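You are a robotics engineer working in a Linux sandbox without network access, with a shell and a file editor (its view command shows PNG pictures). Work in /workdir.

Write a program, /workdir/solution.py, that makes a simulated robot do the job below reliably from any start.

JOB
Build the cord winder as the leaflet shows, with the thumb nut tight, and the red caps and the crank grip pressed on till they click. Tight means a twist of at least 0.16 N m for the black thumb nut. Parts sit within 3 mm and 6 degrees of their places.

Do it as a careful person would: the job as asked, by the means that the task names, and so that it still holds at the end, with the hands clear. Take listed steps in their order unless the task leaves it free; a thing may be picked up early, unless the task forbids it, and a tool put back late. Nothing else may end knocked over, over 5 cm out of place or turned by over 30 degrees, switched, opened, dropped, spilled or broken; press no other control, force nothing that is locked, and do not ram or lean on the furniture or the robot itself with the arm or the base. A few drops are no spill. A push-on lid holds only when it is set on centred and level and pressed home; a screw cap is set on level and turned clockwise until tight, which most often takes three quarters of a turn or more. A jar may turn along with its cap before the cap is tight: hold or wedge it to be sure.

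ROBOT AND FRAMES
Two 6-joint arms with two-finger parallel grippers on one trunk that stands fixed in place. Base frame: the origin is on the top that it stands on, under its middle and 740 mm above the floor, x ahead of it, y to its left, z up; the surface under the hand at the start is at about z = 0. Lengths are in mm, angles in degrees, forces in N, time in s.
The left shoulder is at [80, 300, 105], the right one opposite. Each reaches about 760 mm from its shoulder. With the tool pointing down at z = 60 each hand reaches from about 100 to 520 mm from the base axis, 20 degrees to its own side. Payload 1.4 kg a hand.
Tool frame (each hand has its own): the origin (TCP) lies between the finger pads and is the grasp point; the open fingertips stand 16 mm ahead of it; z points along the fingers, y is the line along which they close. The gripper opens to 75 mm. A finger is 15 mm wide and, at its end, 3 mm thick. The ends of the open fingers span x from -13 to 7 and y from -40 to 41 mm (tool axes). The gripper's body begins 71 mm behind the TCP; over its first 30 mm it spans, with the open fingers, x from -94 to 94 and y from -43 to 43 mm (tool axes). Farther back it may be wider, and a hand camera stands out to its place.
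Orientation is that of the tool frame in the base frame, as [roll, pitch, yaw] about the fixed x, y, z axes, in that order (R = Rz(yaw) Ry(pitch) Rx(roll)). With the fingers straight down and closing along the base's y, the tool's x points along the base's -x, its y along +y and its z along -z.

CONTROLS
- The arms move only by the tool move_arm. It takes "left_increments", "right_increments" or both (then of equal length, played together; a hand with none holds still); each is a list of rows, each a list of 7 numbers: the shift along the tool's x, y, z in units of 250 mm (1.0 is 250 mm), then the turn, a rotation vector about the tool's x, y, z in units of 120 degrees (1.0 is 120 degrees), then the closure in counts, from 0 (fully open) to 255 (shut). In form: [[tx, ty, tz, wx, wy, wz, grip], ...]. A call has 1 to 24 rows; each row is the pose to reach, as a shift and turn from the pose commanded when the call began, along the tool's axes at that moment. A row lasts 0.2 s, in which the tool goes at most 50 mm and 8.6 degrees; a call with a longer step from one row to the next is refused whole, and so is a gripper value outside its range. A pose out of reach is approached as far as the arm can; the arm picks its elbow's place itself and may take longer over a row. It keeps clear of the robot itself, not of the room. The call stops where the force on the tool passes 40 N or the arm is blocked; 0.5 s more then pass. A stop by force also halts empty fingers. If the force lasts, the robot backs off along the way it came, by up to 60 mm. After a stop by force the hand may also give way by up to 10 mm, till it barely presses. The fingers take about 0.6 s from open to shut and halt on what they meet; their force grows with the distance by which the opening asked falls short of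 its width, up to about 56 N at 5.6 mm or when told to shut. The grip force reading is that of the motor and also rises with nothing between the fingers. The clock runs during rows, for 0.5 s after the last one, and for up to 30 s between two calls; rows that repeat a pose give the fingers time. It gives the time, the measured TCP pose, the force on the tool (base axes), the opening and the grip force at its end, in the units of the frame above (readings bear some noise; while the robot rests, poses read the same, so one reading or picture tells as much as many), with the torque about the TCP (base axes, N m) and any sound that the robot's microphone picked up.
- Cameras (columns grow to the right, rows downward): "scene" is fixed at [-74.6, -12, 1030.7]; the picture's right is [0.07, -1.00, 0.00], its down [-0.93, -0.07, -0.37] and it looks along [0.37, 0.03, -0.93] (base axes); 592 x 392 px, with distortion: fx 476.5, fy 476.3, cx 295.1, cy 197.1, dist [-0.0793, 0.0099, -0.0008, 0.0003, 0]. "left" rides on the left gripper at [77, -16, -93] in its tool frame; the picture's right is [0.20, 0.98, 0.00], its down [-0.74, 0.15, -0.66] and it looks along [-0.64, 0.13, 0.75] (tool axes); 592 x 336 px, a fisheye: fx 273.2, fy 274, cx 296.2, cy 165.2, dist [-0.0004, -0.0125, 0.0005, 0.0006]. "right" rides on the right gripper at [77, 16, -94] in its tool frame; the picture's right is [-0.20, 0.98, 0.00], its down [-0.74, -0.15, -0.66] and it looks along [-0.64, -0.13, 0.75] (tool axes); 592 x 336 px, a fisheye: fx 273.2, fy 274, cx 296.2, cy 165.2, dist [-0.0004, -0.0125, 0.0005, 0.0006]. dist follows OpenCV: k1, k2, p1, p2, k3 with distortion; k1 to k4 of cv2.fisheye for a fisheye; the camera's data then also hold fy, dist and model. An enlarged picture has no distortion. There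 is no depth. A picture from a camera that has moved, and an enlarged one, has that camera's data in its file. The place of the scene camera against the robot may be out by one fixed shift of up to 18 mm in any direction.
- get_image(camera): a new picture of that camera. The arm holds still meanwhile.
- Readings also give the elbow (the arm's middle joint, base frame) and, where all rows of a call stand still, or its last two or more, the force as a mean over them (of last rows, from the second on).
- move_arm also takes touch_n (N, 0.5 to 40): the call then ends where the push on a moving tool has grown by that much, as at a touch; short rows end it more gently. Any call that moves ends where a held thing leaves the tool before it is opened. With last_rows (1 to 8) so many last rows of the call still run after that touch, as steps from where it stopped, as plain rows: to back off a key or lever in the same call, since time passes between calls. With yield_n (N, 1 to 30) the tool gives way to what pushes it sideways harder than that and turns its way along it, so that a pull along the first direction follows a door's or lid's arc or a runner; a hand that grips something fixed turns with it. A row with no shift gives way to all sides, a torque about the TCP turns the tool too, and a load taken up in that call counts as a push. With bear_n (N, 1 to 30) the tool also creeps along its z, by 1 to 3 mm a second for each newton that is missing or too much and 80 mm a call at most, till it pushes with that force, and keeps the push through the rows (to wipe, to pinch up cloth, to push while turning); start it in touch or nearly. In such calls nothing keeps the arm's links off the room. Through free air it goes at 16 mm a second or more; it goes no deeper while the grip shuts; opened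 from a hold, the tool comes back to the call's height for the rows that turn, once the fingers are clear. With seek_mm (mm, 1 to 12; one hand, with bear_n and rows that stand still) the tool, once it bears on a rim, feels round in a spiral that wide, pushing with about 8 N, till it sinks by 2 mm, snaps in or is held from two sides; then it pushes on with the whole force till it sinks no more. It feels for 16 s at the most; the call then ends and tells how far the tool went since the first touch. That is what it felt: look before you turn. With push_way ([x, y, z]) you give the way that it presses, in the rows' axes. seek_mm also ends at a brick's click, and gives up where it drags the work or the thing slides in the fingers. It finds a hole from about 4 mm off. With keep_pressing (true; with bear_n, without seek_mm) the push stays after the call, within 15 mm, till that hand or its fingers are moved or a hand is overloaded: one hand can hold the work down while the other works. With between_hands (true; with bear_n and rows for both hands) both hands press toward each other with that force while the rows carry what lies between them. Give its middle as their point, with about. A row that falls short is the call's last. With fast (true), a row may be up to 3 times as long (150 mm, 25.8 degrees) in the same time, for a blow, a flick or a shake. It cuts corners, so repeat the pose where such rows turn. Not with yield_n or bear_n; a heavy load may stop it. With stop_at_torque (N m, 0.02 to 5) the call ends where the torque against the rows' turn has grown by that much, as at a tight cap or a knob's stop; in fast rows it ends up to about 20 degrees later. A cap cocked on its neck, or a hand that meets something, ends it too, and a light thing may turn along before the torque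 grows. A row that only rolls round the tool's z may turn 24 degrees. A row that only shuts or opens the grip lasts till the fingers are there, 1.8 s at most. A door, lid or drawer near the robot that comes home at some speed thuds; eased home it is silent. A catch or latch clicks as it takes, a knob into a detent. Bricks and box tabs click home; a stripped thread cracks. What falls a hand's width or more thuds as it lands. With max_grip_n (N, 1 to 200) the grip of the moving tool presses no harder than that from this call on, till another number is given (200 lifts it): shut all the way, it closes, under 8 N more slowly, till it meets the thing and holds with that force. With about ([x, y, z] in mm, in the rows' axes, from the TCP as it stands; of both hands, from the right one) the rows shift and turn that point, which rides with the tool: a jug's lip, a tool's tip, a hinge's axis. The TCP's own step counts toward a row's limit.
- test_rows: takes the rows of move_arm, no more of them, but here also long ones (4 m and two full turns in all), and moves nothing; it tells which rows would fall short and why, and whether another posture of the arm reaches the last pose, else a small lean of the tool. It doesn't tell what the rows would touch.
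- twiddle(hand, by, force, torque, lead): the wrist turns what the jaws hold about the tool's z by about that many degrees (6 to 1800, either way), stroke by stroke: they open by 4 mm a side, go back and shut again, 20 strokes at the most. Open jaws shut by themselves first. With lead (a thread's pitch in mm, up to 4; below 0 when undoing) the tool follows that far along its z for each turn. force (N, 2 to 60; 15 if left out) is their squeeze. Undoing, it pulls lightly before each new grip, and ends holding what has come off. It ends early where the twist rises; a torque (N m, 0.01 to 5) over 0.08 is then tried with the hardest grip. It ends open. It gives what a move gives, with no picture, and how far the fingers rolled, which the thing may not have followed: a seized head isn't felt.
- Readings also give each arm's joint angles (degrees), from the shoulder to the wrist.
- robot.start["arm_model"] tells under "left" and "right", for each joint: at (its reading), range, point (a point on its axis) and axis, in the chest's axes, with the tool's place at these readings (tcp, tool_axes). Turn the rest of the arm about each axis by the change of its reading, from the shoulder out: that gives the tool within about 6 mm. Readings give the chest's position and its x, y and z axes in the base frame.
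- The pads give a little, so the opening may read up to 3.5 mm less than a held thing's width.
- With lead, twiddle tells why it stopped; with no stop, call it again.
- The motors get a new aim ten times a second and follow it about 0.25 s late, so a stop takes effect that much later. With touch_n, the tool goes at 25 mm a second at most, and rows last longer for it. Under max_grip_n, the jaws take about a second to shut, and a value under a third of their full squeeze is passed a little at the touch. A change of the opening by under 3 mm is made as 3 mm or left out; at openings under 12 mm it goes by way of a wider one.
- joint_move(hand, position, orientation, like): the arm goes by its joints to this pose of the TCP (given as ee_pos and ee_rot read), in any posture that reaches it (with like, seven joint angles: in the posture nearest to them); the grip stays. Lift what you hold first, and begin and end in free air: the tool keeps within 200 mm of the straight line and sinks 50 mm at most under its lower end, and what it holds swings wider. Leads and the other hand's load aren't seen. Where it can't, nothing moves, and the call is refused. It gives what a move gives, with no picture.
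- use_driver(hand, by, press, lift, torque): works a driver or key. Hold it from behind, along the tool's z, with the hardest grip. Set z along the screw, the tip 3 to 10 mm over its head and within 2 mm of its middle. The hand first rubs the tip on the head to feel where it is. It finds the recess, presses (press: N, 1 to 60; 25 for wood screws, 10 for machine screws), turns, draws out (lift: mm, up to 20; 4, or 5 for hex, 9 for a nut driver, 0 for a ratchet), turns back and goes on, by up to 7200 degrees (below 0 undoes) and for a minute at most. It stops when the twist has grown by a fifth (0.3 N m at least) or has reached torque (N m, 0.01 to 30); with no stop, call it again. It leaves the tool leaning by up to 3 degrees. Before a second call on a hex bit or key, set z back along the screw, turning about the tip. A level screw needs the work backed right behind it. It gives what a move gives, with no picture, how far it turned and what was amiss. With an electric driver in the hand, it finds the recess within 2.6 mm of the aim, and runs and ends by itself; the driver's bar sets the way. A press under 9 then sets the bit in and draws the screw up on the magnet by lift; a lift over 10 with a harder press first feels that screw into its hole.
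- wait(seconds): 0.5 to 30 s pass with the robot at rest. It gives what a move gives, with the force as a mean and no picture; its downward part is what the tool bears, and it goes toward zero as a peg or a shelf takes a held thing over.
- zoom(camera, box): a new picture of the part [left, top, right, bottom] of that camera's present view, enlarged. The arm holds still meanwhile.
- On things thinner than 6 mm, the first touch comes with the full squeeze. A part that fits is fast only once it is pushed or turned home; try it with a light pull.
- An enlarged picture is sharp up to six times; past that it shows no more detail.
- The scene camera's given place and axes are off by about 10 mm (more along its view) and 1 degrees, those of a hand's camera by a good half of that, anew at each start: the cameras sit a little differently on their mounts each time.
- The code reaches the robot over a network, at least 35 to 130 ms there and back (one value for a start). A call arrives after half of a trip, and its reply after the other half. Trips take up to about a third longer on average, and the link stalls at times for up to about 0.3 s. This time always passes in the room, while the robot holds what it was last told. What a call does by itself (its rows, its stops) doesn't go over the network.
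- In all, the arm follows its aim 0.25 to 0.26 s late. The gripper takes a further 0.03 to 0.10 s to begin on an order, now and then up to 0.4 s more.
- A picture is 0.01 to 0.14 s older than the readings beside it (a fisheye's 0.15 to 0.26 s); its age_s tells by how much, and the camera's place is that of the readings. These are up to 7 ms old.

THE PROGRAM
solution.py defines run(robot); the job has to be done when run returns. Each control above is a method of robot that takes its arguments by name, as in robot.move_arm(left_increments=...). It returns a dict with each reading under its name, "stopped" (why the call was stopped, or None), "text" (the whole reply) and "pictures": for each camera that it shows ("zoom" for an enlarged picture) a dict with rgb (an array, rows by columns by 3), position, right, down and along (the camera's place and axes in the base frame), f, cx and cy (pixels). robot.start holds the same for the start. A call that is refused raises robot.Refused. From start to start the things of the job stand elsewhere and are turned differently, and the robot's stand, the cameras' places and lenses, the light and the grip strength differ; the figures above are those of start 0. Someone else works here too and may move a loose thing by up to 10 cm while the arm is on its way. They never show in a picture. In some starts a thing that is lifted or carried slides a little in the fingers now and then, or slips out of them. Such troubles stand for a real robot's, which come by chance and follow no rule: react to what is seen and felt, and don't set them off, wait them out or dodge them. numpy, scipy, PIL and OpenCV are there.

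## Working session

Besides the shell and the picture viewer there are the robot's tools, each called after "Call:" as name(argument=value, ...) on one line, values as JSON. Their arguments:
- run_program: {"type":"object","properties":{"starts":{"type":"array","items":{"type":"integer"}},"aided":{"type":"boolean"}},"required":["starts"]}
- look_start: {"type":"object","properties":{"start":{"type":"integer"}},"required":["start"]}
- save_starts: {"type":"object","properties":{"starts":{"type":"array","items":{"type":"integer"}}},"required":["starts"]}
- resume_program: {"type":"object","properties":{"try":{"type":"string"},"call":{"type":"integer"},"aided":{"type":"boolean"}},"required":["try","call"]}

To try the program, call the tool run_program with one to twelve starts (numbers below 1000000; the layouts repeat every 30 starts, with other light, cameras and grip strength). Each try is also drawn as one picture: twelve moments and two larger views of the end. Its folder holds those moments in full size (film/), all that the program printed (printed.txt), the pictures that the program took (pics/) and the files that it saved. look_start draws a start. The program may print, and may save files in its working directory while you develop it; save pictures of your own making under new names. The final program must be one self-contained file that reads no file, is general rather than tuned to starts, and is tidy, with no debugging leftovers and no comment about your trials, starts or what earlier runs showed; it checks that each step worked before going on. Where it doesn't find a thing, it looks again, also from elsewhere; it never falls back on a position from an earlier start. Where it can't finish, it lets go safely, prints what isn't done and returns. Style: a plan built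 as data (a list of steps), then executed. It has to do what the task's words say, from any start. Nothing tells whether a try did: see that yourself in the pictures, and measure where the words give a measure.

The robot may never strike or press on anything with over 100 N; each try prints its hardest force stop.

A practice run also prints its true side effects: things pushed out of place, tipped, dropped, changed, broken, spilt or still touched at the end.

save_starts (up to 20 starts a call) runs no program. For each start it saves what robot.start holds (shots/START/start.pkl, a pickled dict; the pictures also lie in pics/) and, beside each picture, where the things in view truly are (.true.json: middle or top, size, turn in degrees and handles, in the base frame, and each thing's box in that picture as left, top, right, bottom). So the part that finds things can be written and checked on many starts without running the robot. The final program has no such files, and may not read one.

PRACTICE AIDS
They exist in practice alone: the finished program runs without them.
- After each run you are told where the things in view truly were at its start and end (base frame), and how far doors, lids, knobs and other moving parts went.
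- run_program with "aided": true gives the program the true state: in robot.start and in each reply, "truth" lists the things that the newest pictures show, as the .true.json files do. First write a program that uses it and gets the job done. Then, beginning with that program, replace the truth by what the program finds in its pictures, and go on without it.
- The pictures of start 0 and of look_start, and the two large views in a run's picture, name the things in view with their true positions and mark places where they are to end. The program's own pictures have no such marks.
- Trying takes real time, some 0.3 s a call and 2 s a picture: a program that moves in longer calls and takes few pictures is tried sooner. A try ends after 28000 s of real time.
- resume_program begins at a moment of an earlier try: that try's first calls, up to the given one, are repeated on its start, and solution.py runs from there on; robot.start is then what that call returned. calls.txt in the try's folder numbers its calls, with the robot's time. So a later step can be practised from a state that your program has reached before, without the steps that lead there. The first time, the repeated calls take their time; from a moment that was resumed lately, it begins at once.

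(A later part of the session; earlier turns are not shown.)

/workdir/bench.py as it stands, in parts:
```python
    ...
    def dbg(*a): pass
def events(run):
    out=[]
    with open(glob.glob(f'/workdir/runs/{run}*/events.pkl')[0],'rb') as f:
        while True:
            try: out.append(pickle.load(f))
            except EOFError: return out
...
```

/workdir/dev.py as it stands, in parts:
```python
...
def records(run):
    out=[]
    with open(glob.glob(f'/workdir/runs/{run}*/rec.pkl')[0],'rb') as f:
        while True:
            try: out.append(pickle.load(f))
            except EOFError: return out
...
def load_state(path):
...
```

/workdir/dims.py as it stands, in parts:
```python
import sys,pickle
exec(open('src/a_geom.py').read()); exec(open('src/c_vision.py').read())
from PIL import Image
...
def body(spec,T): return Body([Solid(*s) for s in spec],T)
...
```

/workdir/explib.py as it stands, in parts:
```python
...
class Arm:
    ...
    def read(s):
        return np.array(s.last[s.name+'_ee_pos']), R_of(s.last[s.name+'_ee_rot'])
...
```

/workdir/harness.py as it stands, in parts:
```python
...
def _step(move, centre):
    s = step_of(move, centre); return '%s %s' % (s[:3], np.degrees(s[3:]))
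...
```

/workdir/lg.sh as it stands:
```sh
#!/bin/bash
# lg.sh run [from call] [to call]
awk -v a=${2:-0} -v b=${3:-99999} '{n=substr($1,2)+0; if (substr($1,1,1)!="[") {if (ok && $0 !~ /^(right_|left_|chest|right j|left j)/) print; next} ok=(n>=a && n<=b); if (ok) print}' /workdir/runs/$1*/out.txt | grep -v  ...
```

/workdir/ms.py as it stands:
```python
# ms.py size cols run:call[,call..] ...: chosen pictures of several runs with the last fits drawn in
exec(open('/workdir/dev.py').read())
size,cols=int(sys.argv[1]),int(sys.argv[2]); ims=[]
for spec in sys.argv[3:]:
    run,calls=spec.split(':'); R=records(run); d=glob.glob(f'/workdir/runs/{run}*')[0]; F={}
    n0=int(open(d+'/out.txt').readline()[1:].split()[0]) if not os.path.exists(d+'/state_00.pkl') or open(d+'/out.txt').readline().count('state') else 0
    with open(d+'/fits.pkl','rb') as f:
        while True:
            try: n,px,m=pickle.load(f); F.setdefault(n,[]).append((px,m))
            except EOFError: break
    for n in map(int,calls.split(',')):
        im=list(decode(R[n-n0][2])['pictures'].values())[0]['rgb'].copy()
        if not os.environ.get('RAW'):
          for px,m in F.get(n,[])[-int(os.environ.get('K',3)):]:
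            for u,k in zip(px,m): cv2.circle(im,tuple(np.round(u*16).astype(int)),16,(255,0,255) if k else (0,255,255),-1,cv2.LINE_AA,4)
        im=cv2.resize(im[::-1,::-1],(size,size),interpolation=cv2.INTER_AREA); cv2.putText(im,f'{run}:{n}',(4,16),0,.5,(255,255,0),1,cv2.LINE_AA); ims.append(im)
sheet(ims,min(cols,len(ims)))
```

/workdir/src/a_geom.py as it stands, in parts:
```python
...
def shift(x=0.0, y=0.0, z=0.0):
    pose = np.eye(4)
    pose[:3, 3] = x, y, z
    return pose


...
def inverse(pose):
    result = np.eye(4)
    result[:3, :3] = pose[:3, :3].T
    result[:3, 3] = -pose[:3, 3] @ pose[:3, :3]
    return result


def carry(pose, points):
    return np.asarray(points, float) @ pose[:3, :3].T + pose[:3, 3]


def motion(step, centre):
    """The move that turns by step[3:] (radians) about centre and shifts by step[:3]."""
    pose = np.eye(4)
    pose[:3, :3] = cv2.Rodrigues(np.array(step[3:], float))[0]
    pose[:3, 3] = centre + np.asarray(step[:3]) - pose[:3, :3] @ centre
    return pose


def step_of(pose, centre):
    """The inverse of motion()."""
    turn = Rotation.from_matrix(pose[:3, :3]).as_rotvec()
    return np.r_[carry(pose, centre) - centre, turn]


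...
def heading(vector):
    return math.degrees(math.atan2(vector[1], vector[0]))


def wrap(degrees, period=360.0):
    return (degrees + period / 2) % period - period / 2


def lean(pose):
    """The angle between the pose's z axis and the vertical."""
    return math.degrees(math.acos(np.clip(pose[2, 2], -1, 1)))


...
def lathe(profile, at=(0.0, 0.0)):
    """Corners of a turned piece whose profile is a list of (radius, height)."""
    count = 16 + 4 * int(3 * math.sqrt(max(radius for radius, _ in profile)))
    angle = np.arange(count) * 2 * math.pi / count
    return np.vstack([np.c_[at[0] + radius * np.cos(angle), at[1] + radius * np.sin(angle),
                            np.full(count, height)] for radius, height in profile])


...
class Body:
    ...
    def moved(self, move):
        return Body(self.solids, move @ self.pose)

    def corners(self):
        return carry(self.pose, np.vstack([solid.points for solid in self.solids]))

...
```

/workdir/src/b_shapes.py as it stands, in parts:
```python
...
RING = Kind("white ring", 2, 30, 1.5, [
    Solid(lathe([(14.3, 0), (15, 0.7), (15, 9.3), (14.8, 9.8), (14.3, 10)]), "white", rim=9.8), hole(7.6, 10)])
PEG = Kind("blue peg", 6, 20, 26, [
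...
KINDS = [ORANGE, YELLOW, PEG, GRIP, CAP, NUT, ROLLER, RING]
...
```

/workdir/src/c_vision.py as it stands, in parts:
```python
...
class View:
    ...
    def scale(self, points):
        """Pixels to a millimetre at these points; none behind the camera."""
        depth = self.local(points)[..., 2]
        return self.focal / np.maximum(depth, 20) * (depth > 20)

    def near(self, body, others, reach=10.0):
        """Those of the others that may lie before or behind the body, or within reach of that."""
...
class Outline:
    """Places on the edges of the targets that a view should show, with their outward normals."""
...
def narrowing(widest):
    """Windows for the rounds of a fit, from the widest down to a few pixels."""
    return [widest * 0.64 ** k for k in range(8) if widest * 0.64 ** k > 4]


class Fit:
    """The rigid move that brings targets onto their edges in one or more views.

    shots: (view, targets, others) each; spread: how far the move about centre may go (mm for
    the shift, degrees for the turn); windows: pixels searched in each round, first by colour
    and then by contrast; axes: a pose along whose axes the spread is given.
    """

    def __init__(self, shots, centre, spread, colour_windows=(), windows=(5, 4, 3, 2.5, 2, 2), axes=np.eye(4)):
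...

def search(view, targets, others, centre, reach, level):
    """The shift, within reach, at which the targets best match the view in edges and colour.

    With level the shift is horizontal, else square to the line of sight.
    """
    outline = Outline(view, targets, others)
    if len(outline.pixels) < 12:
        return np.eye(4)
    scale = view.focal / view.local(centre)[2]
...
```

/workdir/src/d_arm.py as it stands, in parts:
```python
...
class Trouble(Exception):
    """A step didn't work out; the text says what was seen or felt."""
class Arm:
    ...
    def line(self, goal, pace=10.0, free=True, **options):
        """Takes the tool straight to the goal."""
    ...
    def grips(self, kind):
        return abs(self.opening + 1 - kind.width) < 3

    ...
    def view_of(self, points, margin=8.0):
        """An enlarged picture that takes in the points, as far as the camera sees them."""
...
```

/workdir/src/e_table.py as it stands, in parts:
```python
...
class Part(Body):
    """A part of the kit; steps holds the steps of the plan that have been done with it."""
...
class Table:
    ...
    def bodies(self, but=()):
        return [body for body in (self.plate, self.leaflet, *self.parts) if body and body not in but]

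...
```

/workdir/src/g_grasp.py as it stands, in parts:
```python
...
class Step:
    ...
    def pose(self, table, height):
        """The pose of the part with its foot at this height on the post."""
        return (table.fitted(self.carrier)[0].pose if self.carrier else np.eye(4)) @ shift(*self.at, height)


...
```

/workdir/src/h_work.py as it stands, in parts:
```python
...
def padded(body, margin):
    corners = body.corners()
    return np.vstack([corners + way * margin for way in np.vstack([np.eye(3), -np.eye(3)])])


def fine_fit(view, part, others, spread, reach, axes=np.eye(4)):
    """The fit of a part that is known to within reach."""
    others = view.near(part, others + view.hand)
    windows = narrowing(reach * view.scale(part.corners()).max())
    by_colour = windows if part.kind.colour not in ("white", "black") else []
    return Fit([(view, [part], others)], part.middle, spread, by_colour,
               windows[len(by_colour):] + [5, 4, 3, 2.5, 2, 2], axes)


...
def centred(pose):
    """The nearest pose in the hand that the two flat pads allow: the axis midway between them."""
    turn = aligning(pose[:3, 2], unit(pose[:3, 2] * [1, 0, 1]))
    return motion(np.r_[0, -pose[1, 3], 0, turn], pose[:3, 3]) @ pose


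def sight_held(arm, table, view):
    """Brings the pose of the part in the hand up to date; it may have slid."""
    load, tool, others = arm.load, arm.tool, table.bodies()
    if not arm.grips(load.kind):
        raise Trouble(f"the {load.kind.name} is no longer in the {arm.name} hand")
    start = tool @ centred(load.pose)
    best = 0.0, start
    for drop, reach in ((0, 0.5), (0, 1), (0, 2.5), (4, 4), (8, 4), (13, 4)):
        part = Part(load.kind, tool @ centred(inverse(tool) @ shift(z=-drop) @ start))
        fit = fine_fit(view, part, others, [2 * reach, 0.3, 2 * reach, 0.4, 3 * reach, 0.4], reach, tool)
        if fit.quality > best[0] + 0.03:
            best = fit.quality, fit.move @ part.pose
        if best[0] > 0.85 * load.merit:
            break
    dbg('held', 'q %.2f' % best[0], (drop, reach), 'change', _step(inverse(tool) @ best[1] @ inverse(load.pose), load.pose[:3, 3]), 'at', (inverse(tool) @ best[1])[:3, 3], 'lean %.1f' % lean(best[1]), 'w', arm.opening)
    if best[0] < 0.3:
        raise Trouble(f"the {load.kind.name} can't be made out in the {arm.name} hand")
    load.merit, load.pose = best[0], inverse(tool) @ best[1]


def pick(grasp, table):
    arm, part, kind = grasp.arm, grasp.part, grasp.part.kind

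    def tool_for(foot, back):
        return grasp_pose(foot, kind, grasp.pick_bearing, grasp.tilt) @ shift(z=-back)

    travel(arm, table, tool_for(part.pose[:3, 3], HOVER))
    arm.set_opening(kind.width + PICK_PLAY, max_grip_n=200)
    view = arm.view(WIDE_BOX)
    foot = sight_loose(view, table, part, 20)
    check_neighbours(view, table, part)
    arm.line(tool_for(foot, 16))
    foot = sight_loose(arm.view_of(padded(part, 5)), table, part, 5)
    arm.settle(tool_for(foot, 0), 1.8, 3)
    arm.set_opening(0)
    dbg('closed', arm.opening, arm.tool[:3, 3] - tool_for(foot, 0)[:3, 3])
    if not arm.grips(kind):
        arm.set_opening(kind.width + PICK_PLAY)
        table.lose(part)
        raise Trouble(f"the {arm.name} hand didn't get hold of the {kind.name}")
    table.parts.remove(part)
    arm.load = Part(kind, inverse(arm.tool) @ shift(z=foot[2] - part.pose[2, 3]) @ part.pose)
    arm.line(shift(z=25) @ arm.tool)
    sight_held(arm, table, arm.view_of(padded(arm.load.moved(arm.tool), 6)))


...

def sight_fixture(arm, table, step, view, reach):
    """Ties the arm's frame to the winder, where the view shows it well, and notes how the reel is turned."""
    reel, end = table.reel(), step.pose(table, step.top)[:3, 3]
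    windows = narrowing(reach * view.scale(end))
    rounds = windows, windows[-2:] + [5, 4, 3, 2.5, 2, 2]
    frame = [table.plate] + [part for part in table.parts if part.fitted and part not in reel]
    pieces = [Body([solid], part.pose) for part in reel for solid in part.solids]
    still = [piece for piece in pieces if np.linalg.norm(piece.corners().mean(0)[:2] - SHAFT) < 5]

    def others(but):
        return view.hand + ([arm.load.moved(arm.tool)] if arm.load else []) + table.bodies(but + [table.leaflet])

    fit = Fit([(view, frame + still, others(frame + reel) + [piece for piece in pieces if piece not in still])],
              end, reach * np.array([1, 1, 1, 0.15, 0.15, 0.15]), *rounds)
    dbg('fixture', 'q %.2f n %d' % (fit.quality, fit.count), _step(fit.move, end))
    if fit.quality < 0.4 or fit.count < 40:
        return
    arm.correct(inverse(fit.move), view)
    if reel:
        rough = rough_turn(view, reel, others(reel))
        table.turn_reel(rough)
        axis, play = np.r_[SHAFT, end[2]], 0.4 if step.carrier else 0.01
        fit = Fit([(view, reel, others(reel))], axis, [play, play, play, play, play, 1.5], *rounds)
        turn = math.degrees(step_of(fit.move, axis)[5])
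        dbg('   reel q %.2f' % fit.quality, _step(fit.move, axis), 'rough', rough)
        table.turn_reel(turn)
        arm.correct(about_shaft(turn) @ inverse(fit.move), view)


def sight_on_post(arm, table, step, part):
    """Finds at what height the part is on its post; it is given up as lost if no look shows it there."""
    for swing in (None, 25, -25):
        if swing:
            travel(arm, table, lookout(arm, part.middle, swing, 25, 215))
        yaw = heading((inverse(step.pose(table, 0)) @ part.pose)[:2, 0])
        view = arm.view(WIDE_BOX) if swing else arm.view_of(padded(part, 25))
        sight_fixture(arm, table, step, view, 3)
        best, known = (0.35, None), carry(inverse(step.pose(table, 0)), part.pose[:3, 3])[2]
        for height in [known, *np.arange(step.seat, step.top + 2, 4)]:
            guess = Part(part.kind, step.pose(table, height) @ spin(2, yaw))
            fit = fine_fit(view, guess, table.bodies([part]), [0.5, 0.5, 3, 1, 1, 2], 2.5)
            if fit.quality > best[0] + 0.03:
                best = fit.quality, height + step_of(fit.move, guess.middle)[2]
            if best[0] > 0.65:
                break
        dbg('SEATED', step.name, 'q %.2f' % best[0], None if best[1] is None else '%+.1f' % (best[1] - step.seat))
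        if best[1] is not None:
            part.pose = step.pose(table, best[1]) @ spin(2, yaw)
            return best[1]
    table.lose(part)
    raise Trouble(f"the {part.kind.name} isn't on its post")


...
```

View /workdir/tmp/a.png

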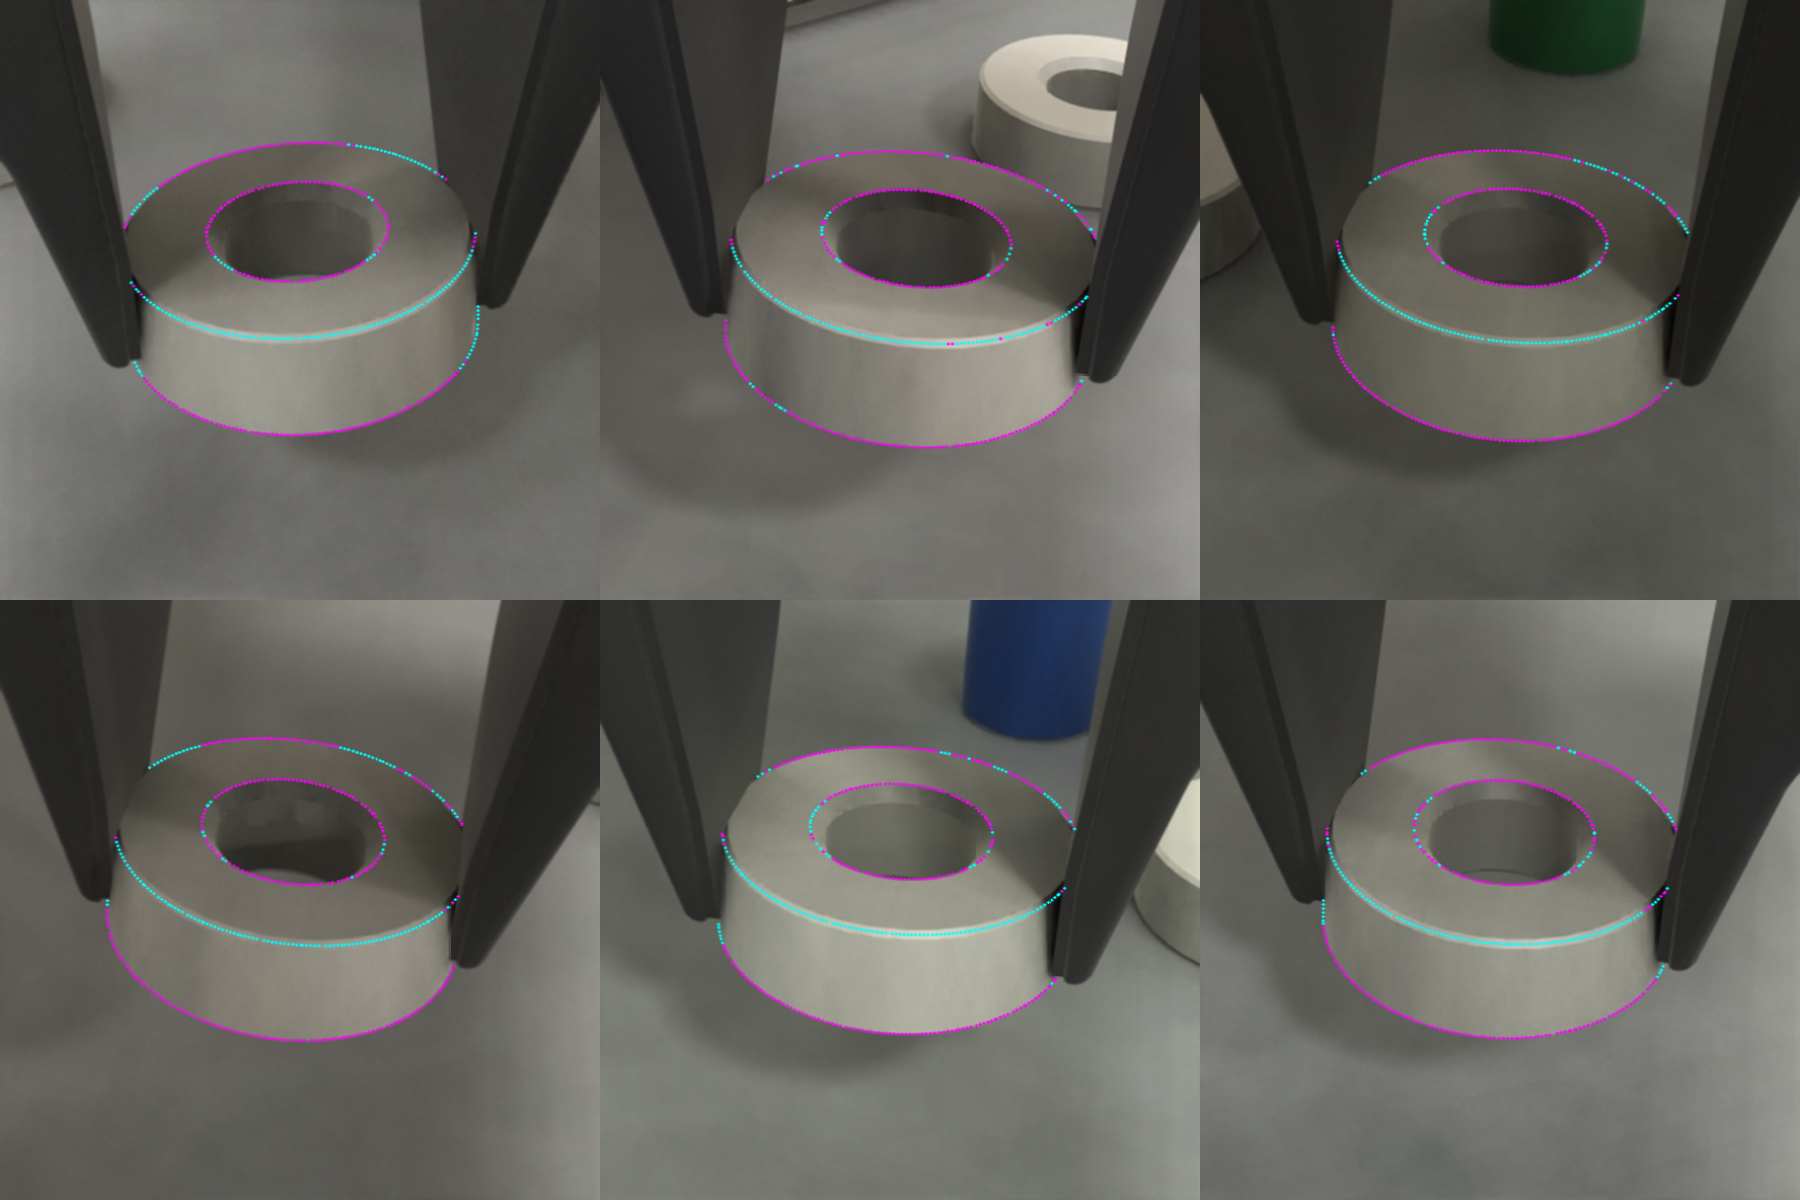

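```bash
cd /workdir && python3 - <<'E'
p='src/c_vision.py'; s=open(p).read()
a=s.index('class Fit:'); b=s.index('def search(')
s=s[:a]+'''SLACK = 0.15


class Fit:
    """The rigid move that brings targets onto their edges in one or more views.

    shots: (view, targets, others) each; spread: how far the move about centre may go (mm for
    the shift, degrees for the turn); windows: pixels searched in each round, first by colour
    and then by contrast; axes: a pose along whose axes the spread is given; slack: how much
    larger or smaller than its model each solid may look (mm).
    """

    def __init__(self, shots, centre, spread, colour_windows=(), windows=(5, 4, 3, 2.5, 2, 2), axes=np.eye(4),
                 slack=0.01):
        self.centre, self.move = centre, np.eye(4)
        turned = np.kron(np.eye(2), axes[:3, :3])
        prior = turned @ np.diag(1 / np.r_[spread[:3], np.radians(spread[3:])] ** 2) @ turned.T
        rounds = [(window, True) for window in colour_windows] + [(window, False) for window in windows]
        for window, by_colour in rounds:
            slopes, offsets, found, noise = self.measure(shots, window, by_colour)
            step, pull = np.zeros((2, slopes.shape[1]))
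            stiffness = np.eye(len(step)) / slack ** 2
            stiffness[:6, :6], pull[:6] = prior, prior @ step_of(self.move, centre)
            for limit in window * np.array([1.2, 0.9, 0.7]):
                misfit = offsets - slopes @ step
                weights = found * np.clip(1 - (misfit / limit) ** 2, 0, 1) ** 2 / noise ** 2
                information = slopes.T @ (slopes * weights[:, None])
                step = np.linalg.solve(information + stiffness, slopes.T @ (weights * offsets) - pull)
            self.move = motion(step[:6], carry(self.move, centre)) @ self.move
        self.information, self.count = information[:6, :6], len(found)
        self.matched = found & (np.abs(offsets - slopes @ step) < 1.2 * noise)
        self.quality = self.matched.sum() / (self.count + 5.0)

    def measure(self, shots, window, by_colour):
        columns, self.outlines = [], []
        for view, targets, others in shots:
            outline = Outline(view, [body.moved(self.move) for body in targets], others)
            gradients = outline.gradients(view)
            scales = np.linalg.norm(gradients, axis=1)
            growth = np.eye(sum(len(body.solids) for body in targets))[outline.solid] * scales[:, None]
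            slopes = np.c_[gradients, np.cross(outline.points - carry(self.move, self.centre), gradients), growth]
            noise = np.hypot(0.3 * window, 0.06 * scales)
            columns.append((slopes, *outline.offsets(view, window, by_colour), noise))
            self.outlines.append(outline)
        return [np.concatenate(column) for column in zip(*columns)]


'''+s[b:]
open(p,'w').write(s)

p='src/h_work.py'; s=open(p).read()
s=s.replace('''def fine_fit(view, part, others, spread, reach, axes=np.eye(4)):
    """The fit of a part that is known to within reach."""
    others = view.near(part, others + view.hand)
    windows = narrowing(reach * view.scale(part.corners()).max())
    by_colour = windows if part.kind.colour not in ("white", "black") else []
    return Fit([(view, [part], others)], part.middle, spread, by_colour,
               windows[len(by_colour):] + [5, 4, 3, 2.5, 2, 2], axes)
''','''def fine_fit(view, part, others, spread, reach, axes=np.eye(4)):
    """The fit of a part that is known to within reach; its colour helps if that is far."""
    others = view.near(part, others + view.hand)
    windows = narrowing(reach * view.scale(part.corners()).max())
    by_colour = windows if reach > 1.5 and part.kind.colour not in ("white", "black") else []
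    return Fit([(view, [part], others)], part.middle, spread, by_colour,
               windows[len(by_colour):] + [5, 4, 3, 2.5, 2, 2], axes, SLACK)
''')
a=s.index('def sight_held('); b=s.index('def pick(')
s=s[:a]+'''FRESH = [0.8, 0.2, 1.2, 0.2, 0.5, 0.2]
LATER = [0.05, 0.05, 1, 0.03, 0.03, 0.03]


def sight_held(arm, table, view, fresh=False):
    """Brings the pose of the part in the hand up to date.

    One look at a fresh hold fixes it; later looks only follow a slide, unless they show more than that.
    """
    load, tool, others = arm.load, arm.tool, table.bodies()
    if not arm.grips(load.kind):
        raise Trouble(f"the {load.kind.name} is no longer in the {arm.name} hand")
    start = tool @ (centred(load.pose) if fresh else load.pose)
    spread, axes = (FRESH, tool) if fresh else (LATER, np.eye(4))
    guesses = [(0, spread, 0.5, axes), (0, spread, 1.5, axes), (0, spread, 3, axes)]
    guesses += [(drop, [4, 0.3, 6, 0.4, 10, 0.4], 4, tool) for drop in (0, 4, 8, 13)]
    best = -1.0, start
    for drop, *search_range in guesses:
        part = Part(load.kind, tool @ centred(inverse(tool) @ shift(z=-drop) @ start) if drop else start)
        fit = fine_fit(view, part, others, *search_range)
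        if fit.quality > best[0] + (0.03 if search_range[0] is spread else 0.15):
            best = fit.quality, fit.move @ part.pose
            dbg('   slid?', drop, search_range[1], 'q %.2f' % fit.quality) if search_range[1] > 3 else None
        if best[0] > 0.7:
            break
    dbg('held', 'q %.2f' % best[0], 'change', _step(inverse(tool) @ best[1] @ inverse(load.pose), load.pose[:3, 3]), 'at', (inverse(tool) @ best[1])[:3, 3], 'lean %.1f' % lean(best[1]), 'w', arm.opening)
    if best[0] < 0.3:
        raise Trouble(f"the {load.kind.name} can't be made out in the {arm.name} hand")
    load.pose = inverse(tool) @ best[1]


'''+s[b:]
s=s.replace('sight_held(arm, table, arm.view_of(padded(arm.load.moved(arm.tool), 6)))','sight_held(arm, table, arm.view_of(padded(arm.load.moved(arm.tool), 6)), True)')
s=s.replace('''              end, reach * np.array([1, 1, 1, 0.15, 0.15, 0.15]), *rounds)''','''              end, WIDE if reach > 2 else NARROW, *rounds, slack=SLACK)''')
s=s.replace('''axis, [play, play, play, play, play, 1.5], *rounds)''','''axis, [play, play, play / 4, play, play, 1.5], *rounds, slack=SLACK)''')
s=s.replace('''def sight_fixture(''','''WIDE = [2, 2, 1, 0.4, 0.4, 0.4]
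NARROW = [0.5, 0.5, 0.15, 0.15, 0.15, 0.15]


def sight_fixture(''')
s=s.replace('sight_fixture(arm, table, step, view, 3)\n        best','sight_fixture(arm, table, step, view, 3 if swing else 2)\n        best')
open(p,'w').write(s)
p='src/b_shapes.py'; s=open(p).read()
s=s.replace('''lathe([(14.3, 0), (15, 0.7), (15, 9.3), (14.8, 9.8), (14.3, 10)]), "white", rim=9.8)''','''lathe([(14.4, 0), (15, 0.6), (15, 9.4), (14.4, 10)]), "white", rim=10)''')
open(p,'w').write(s)
E
python3 bench.py
```

```text
orange disc      wide n=  8 mean [ 0.2 -0.8  1.2] sd [1.  0.7 0.4] worst [-0.1 -1.8  1.6] 30 192
orange disc      fine n= 22 mean [-0.  -0.3  1.4] sd [1.  0.6 0.5] worst [-0.6 -1.8  2.5] 30 194
orange disc      late n=  7 mean [-0.1 -0.3  1.5] sd [0.8 0.6 0.3] worst [1.8 0.7 0.9] 32 260
orange disc      seat n=  8 mean [-0.1  0.   1.2] sd [0.3 0.  0.6] worst [-1.   0.   1.8] 35 225
yellow disc      wide n=  9 mean [-0.3 -1.4  1. ] sd [0.9 1.2 0.3] worst [ 1.  -3.6  0.7] 31 387
yellow disc      fine n= 25 mean [-0.1 -0.6  1.3] sd [1.2 1.  0.5] worst [ 1.2 -2.9  1.1] 31 389
yellow disc      late n=  8 mean [-0.5 -0.6  1.3] sd [0.7 0.9 0.4] worst [-0.3 -2.1  1.6] 37 396
yellow disc      seat n=  9 mean [0.  0.  0.5] sd [0.  0.  0.5] worst [0.  0.  1.3] 32 435
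blue peg         wide n= 49 mean [1. 0. 0.] sd [0.7 0.3 0.6] worst [-1.5 -0.3  2.2] 34 371
blue peg         fine n=112 mean [ 0.9  0.1 -0.1] sd [0.6 0.5 0.5] worst [-0.7 -2.5  0.6] 35 241
blue peg         late n= 46 mean [0.9 0.  0. ] sd [0.6 0.5 0.4] worst [ 0.7 -2.2  0.2] 38 237
blue peg         seat n= 49 mean [ 0.2 -0.2  0.3] sd [0.6 0.8 0.4] worst [-2.7 -4.6  nan] 34 383
green crank grip wide n=  8 mean [ 1.1 -0.  -0.2] sd [0.9 0.4 0.7] worst [ 3.2 -0.3 -1.6] 32 600
green crank grip fine n= 17 mean [ 0.9 -0.   0.2] sd [0.7 0.9 0.4] worst [ 2.8 -0.7 -1.1] 32 602
green crank grip late n=  2 mean [ 0.9 -0.7  0.2] sd [0.3 0.  0. ] worst [ 1.2 -0.7  0.2] 34 726
green crank grip seat n=  8 mean [-0.6 -0.7  1.2] sd [0.8 0.4 0.2] worst [-2.  -0.4  1.6] 30 592
red cap          wide n= 16 mean [ 1.   0.3 -0.2] sd [0.4 0.4 0.5] worst [2.1 0.8 0.1] 32 125
red cap          fine n= 34 mean [0.8 0.4 0.3] sd [0.7 0.3 0.6] worst [ 2.   0.1 -0.8] 35 152
red cap          late n=  1 mean [-0.2  0.9  1.3] sd [0. 0. 0.] worst [-0.2  0.9  1.3] 30 141
red cap          seat n= 16 mean [0.  0.  0.3] sd [0.  0.  0.3] worst [0.  0.  0.6] 30 122
black thumb nut  wide n=  9 mean [ 0.5 -0.1  0.4] sd [0.8 0.4 0.5] worst [ 1.6 -0.1  1.5] 35 455
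black thumb nut  fine n= 19 mean [ 0.5 -0.1  0.2] sd [0.6 0.4 0.5] worst [ 1.4  0.5 -0.3] 38 431
black thumb nut  late n=  3 mean [ 1.  -0.2  0.3] sd [0.3 0.1 0.1] worst [ 1.1 -0.2  0.5] 31 477
black thumb nut  seat n=  9 mean [0.  0.  0.3] sd [0.  0.  0.4] worst [0.  0.  0.9] 38 439
grey roller      wide n= 16 mean [0.2 0.2 0.2] sd [0.7 0.3 0.5] worst [-2.1 -0.3  1.7] 35 102
grey roller      fine n= 37 mean [0.2 0.1 0.1] sd [0.7 0.3 0.7] worst [-2.1 -0.8  2.1] 35 104
grey roller      late n=  6 mean [0.5 0.1 0.1] sd [0.3 0.2 0.4] worst [ 1.1 -0.2  0.2] 35 83
grey roller      seat n= 16 mean [0.  0.  0.2] sd [0.  0.  0.4] worst [0.  0.  0.8] 34 103
white ring       wide n= 18 mean [-0.4  0.1  1.4] sd [0.4 0.4 0.7] worst [-0.8 -0.6  3.1] 30 435
white ring       fine n= 49 mean [-0.8 -0.1  1.4] sd [0.6 0.3 0.6] worst [-2.6 -0.5  2.5] 30 440
white ring       late n= 76 mean [-1.1 -0.1  1.6] sd [0.7 0.3 0.7] worst [-2.1 -0.3  3.1] 34 277
white ring       seat n= 17 mean [0.  0.1 0.8] sd [0.  0.2 0.9] worst [ 0.  0. nan] 34 328
fails [] time 155
```

```bash
cd /workdir && echo 'FRESH=[0.3,0.2,0.3,0.2,0.5,0.2]; SLACK=0.3' > tmp/p1.py; echo 'FRESH=[3,0.2,3,0.2,0.5,0.2]; SLACK=0.15' > tmp/p2.py; echo 'FRESH=[0.8,0.2,1.2,0.2,0.1,0.2]; SLACK=0.07; NARROW=[.3,.3,.1,.1,.1,.1]' > tmp/p3.py; for p in 1 2 3; do cat tmp/p$p.py; python3 bench.py . tmp/p$p.py | grep 'fine'; done
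```

```text
FRESH=[0.3,0.2,0.3,0.2,0.5,0.2]; SLACK=0.3
orange disc      fine n= 22 mean [-0.1 -0.5  1.5] sd [0.8 0.6 0.4] worst [-0.6 -1.8  2.4] 30 194
yellow disc      fine n= 25 mean [-0.1 -0.6  1.3] sd [1.1 1.  0.5] worst [ 1.2 -2.9  1.1] 31 389
blue peg         fine n=112 mean [ 1.1  0.1 -0.1] sd [0.6 0.5 0.5] worst [-0.6 -2.6  0.5] 35 241
green crank grip fine n= 17 mean [0.7 0.  0.3] sd [0.7 0.9 0.4] worst [ 0.5  2.  -0.2] 30 579
red cap          fine n= 34 mean [0.8 0.4 0.3] sd [0.7 0.3 0.6] worst [ 2.2  0.1 -1. ] 35 152
black thumb nut  fine n= 19 mean [ 1.1 -0.1 -0.2] sd [0.6 0.4 0.5] worst [ 2.2 -0.3 -0.6] 34 600
grey roller      fine n= 37 mean [ 0.7  0.1 -0.3] sd [0.5 0.2 0.5] worst [2.2 0.3 0.3] 30 92
white ring       fine n= 49 mean [-0.5 -0.   1.2] sd [0.9 0.4 0.8] worst [-2.3 -0.5  2.5] 30 440
FRESH=[3,0.2,3,0.2,0.5,0.2]; SLACK=0.15
orange disc      fine n= 22 mean [-0.1 -0.3  1.4] sd [1.  0.6 0.5] worst [-0.6 -1.8  2.5] 30 194
yellow disc      fine n= 25 mean [-0.1 -0.6  1.3] sd [1.2 1.  0.5] worst [ 1.2 -2.9  1.1] 31 389
blue peg         fine n=112 mean [ 0.8  0.1 -0. ] sd [0.8 0.5 0.6] worst [-0.8 -2.5  0.6] 35 241
green crank grip fine n= 17 mean [ 0.9 -0.   0.2] sd [0.5 0.9 0.4] worst [ 2.2 -0.7 -0.8] 32 602
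red cap          fine n= 34 mean [0.6 0.3 0.4] sd [0.8 0.3 0.6] worst [ 2.1  0.2 -0.4] 31 117
black thumb nut  fine n= 19 mean [-0.1 -0.2  0.6] sd [0.7 0.4 0.5] worst [-1.5 -1.1  1.6] 37 448
grey roller      fine n= 37 mean [0.2 0.1 0.1] sd [0.8 0.3 0.8] worst [-2.3 -0.8  2.2] 35 104
white ring       fine n= 49 mean [-0.9 -0.1  1.5] sd [0.6 0.3 0.6] worst [-2.1 -0.6  2.1] 35 429
FRESH=[0.8,0.2,1.2,0.2,0.1,0.2]; SLACK=0.07; NARROW=[.3,.3,.1,.1,.1,.1]
orange disc      fine n= 22 mean [ 0.1 -0.2  1.4] sd [1.3 0.8 0.6] worst [3.4 1.5 0.6] 37 209
yellow disc      fine n= 25 mean [ 0.1 -0.5  1.2] sd [1.1 1.  0.5] worst [ 1.3 -2.9  1.1] 31 389
blue peg         fine n=112 mean [ 1.1  0.1 -0.2] sd [0.9 0.5 0.5] worst [ 4.9  0.1 -2.1] 34 373
green crank grip fine n= 17 mean [ 0.9 -0.   0.2] sd [0.6 0.9 0.4] worst [ 2.1 -0.7 -0.8] 32 602
red cap          fine n= 34 mean [0.9 0.3 0.2] sd [0.6 0.3 0.5] worst [ 2.1  0.1 -0.8] 33 120
black thumb nut  fine n= 19 mean [ 0.6 -0.1  0.2] sd [0.5 0.4 0.4] worst [ 1.4  0.5 -0.3] 38 431
grey roller      fine n= 37 mean [ 0.4  0.1 -0.1] sd [0.6 0.2 0.5] worst [1.8 0.2 0.4] 30 92
white ring       fine n= 49 mean [-0.4  0.   1.3] sd [0.4 0.3 0.5] worst [-0.3 -0.2  2.2] 34 572
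```

```bash
cd /workdir && ./lg.sh 026_start30 372 396 | cut -c1-150; python3 - <<'E'
exec(open('/workdir/dev.py').read())
import re
for run in (30,31,32,33,34,35,37,38):
    R=records(f'026_start{run}'); L=open(f'runs/026_start{run}/out.txt').read()
    for n in re.findall(r'\[(\d+) \d+\] PLUNGE yellow disc 126.7',L)[-1 if run!=30 else 0:]:
        T={t['name']:t for t in R[int(n)][2]['truth']}; y=T['yellow disc']; o=T['orange disc']
        print(run,n,y['yaw'],o['yaw'],wrap(y['yaw']-o['yaw'],60),y['tilt'],o['tilt'],y['centre'])
E
```

```text
[373 482] sight yellow disc [1.25 0.4  1.41] merit 0.81 q 0.85
[375 484] sight yellow disc [-0.29 -0.06  1.43] merit 0.76 q 0.84
[377 487] closed 29.2 [ 0.35  0.21 -1.43]
[379 488] held q 0.84 (13, 4) change [-0.14  0.13  0.01] [ 0.17 -0.1  -0.1 ] at [ 5.74 -0.11 26.23] lean 0.7 w 29.2
[381 494] held q 0.62 (13, 4) change [0.82 0.05 0.99] [-0.34 -0.48 -0.6 ] at [ 6.56 -0.07 27.22] lean 0.3 w 29.2
[381 494] fixture q 0.82 n 29 [-2.09  1.35  0.44] [-0.07  0.08  0.19]
[383 496] held q 0.64 (0, 0.5) change [-0.02  0.01 -0.  ] [-0.04 -0.04 -0.07] at [ 6.54 -0.06 27.22] lean 0.9 w 29.2
[383 496] fixture q 0.86 n 32 [-1.37  1.09  1.35] [-0.02  0.01  0.11]
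[383 496] miss [-0.33 -0.95] gap 1.2
[384 498] PLUNGE yellow disc 140.8 [ 0.84 -1.22 -6.88] F [-2.5, -1.6, -2.8] 
[386 499] held q 0.64 (0, 0.5) change [-0.01  0.02 -0.03] [ 0.02 -0.    0.08] at [ 6.53 -0.04 27.19] lean 1.0 w 29.2
[386 499] fixture q 0.88 n 36 [-1.74  1.17  1.23] [0.   0.01 0.09]
[386 499] miss [-1.38 -0.06] gap 1.2
[388 500] held q 0.62 (0, 0.5) change [-0.   -0.02  0.01] [ 0.   -0.01 -0.01] at [ 6.53 -0.06 27.21] lean 0.3 w 29.2
[388 500] fixture q 0.87 n 33 [-1.55  1.    1.17] [0.01 0.02 0.08]
[388 500] miss [ 0.59 -0.24] gap 5.8
[389 503] PLUNGE yellow disc 126.7 [-0.91  0.2  -6.21] F [0.0, -0.4, -0.2] 
[390 505] lowered to seat-1.0: +12.4 [-1.03  0.35] F [2.2, 1.6, 4.8] w 28.9
[391 506] lowered to seat-6.0: +11.6 [-0.65  1.43] F [0.6, 0.3, 7.4] w 28.9
[392 508] lowered to seat-12.0: +11.2 [-0.18  1.4 ] F [1.6, 0.8, 11.8] w 28.9
[396 513] fixture q 0.44 n 27 [0.95 1.32 0.48] [-0.01  0.05  0.  ]
[396 513] SEATED yellow disc q 0.63 +11.9
[396 513] TROUBLE the yellow disc hangs 12 mm above its seat 
[396 513] state 12 saved at call 396
[396 513] STEP yellow disc left [ 0. 55.] tilt 27 bearings -30 -30 rating -1.2
30 389 -24.0 -90.0 6.0 2 0 [334.0, -5.0, 134.0]
30 416 -29.0 -89.0 0.0 2 0 [332.0, -5.0, 139.0]
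30 417 -29.0 -89.0 0.0 2 0 [332.0, -5.0, 130.0]
31 394 -33.0 -152.0 -1.0 2 0 [334.0, -5.0, 132.0]
32 430 -32.0 -152.0 0.0 3 0 [334.0, -5.0, 128.0]
33 470 -93.0 -153.0 0.0 2 0 [334.0, -5.0, 132.0]
34 552 -91.0 -151.0 0.0 1 0 [333.0, -5.0, 134.0]
35 406 -29.0 -149.0 0.0 4 0 [334.0, -5.0, 128.0]
37 397 41.0 -144.0 5.0 2 0 [334.0, -5.0, 133.0]
38 384 -31.0 -151.0 0.0 2 0 [333.0, -4.0, 133.0]
```

```bash
cd /workdir && cat > t15.py <<'E'
import sys; sys.argv=sys.argv[:1]
exec(open('/workdir/bench.py').read().split("if __name__")[0])
for run in runs:
    R=records(run); E=events(run); arms,table=load_state(glob.glob(f'/workdir/runs/{run}*/state_00.pkl')[0]); line=[]
    for e in E:
        if e['what']=='held' and len(KINDS[e['load'][0]].marks):
            kind=KINDS[e['load'][0]]; arm=[a for a in arms if a.name==e['arm']][0]; arm.stand=e['stand']; k=e['n']
            while R[k][0]!='move_arm': k-=1
            arm.reply=R[k][2]; t=[t for t in R[e['n']][2]['truth'] if t['name']==kind.name][0]
            line.append('%s%d:%.0f'%(kind.name[0],e['n'],wrap(heading((arm.tool@e['load'][1])[:2,0])-t['yaw']-90,60)))
        if e['what']=='fixture' and e['step']==12 and e['load']:
            o=[p for p in e['parts'] if p[0]==0][0]; t=[t for t in R[e['n']][2]['truth'] if t['name']=='orange disc'][0]
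            line.append('(%.0f)'%wrap(heading(o[1][:2,0])-t['yaw']-90,60))
    print(run[-2:],*line)
E
python3 t15.py; K=1 python3 ms.py 450 4 026_start30:379,381,383 026_start37:390; grep -n 'STEP yellow' -A22 runs/026_start37/out.txt | cut -c1-140
```

```text
30 o190:-0 o192:-0 o194:0 o196:-0 o199:0 o201:0 y379:-5 y381:-7 (0) y383:-6 (0) y386:-6 (0) y388:-6 (0) y406:0 y408:0 (-1) y410:-1 (-2) y412:0 (-1) y415:-1 (-1)
31 o190:2 o192:0 o194:-0 o196:0 o200:0 o202:-0 y366:29 y385:-0 y387:0 (-0) y389:1 (-0) y392:0 (-0)
32 o249:1 o251:-0 o253:0 o255:-0 o257:0 o260:-0 y421:0 y423:0 (0) y425:1 (0) y428:0 (0)
33 o237:-0 o239:0 o241:-0 o243:0 o245:-0 o248:0 y457:1 y459:0 (0) y461:-0 (-0) y463:0 (-1) y467:0 (-1) y469:-0 (-0)
34 o344:2 o346:0 o348:0 o351:-0 y539:-0 y541:0 (0) y543:-0 (-0) y547:-0 (-0) y549:-0 (-0) y551:-0 (-0)
35 o203:0 o205:0 o207:0 o209:0 o211:0 o213:0 o215:0 o218:0 y391:-0 y393:-0 (1) y395:-0 (1) y397:-0 (1) y400:-0 (1) y402:-0 (0) y404:1 (0)
37 o202:-4 o204:-4 o206:-4 o209:-4 y383:-7 y385:-7 (0) y387:-7 (0) y389:-6 (0) y392:-6 (0) y394:-6 (0) y396:-5 (0)
38 o189:0 o191:-1 o193:-0 o196:-0 o198:0 y370:-0 y372:0 (-0) y374:-0 (-0) y376:-0 (-0) y379:-0 (-0) y381:-0 (-0) y383:0 (-0)
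339:[373 473] STEP yellow disc right [ -80.01 -263.32] tilt 20 bearings -27 67 rating -1.6
340-[377 481] sight yellow disc [ 2.06 -1.53  0.81] merit 0.83 q 0.87
341-[379 483] sight yellow disc [-0.18  0.09  1.04] merit 0.55 q 0.59
342-[381 486] closed 29.4 [-0.18 -0.14 -0.72]
343-[383 487] held q 0.57 (13, 4) change [ 0.4  -0.35 -0.27] [ 0.25 -0.31 -0.27] at [ 5.93 -0.03 26.81] lean 0.6 w 29.4
344-[385 493] held q 0.61 (0, 0.5) change [-0.    0.01  0.02] [-0.09 -0.01 -0.18] at [ 5.92 -0.02 26.83] lean 0.8 w 29.4
345-[385 493] fixture q 0.55 n 6 [-1.88  0.79 -0.64] [ 0.05  0.1  -0.04]
346-[387 494] held q 0.57 (0, 0.5) change [-0.01  0.06  0.07] [-0.08 -0.1  -0.28] at [ 5.92  0.03 26.9 ] lean 1.2 w 29.4
347-[387 494] fixture q 0.62 n 11 [-0.8  -0.19 -0.42] [-0.    0.05 -0.02]
348-[387 494] miss [-1.76 -0.96] gap 0.5
349-[389 496] held q 0.60 (0, 0.5) change [ 0.02 -0.04 -0.04] [0.03 0.05 0.05] at [ 5.93 -0.01 26.86] lean 0.2 w 29.4
350-[389 496] fixture q 0.62 n 8 [-0.78  0.09 -0.34] [ 0.01  0.05 -0.02]
351-[389 496] miss [ 1.3  -0.44] gap 6.0
352-[390 498] PLUNGE yellow disc 140.8 [ 0.64 -0.55 -9.8 ] F [-1.3, -0.9, -2.1] 
353-[392 499] held q 0.59 (0, 0.5) change [-0.01  0.01  0.03] [-0.14 -0.04 -0.28] at [ 5.93  0.01 26.89] lean 0.6 w 29.4
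354-[392 499] fixture q 0.71 n 12 [-0.52  0.17 -0.23] [0.01 0.03 0.  ]
355-[392 499] miss [-1.79 -0.11] gap 1.0
356-[394 500] held q 0.59 (0, 0.5) change [ 0.   -0.02 -0.05] [-0.22  0.07 -0.73] at [ 5.93 -0.02 26.84] lean 0.7 w 29.4
357-[394 500] fixture q 0.72 n 13 [-0.74  0.53 -0.29] [ 0.02  0.05 -0.01]
358-[394 500] miss [-2.1   0.56] gap 0.8
359-[396 502] held q 0.59 (0, 0.5) change [-0.01  0.03 -0.  ] [-0.06 -0.04 -0.18] at [ 5.92  0.01 26.84] lean 0.5 w 29.4
360-[396 502] fixture q 0.67 n 10 [-1.13  0.78 -0.4 ] [0.03 0.06 0.01]
361-[396 502] miss [-0.8   0.35] gap 5.7Traceback (most recent call last):
  File "/workdir/ms.py", line 12, in <module>
    im=list(decode(R[n-n0][2])['pictures'].values())[0]['rgb'].copy()
       ~~~~~~~~~~~~~~~~~~~~~~~~~~~~~~~~~~~~~~~~~~~~~^^^
IndexError: list index out of range
```

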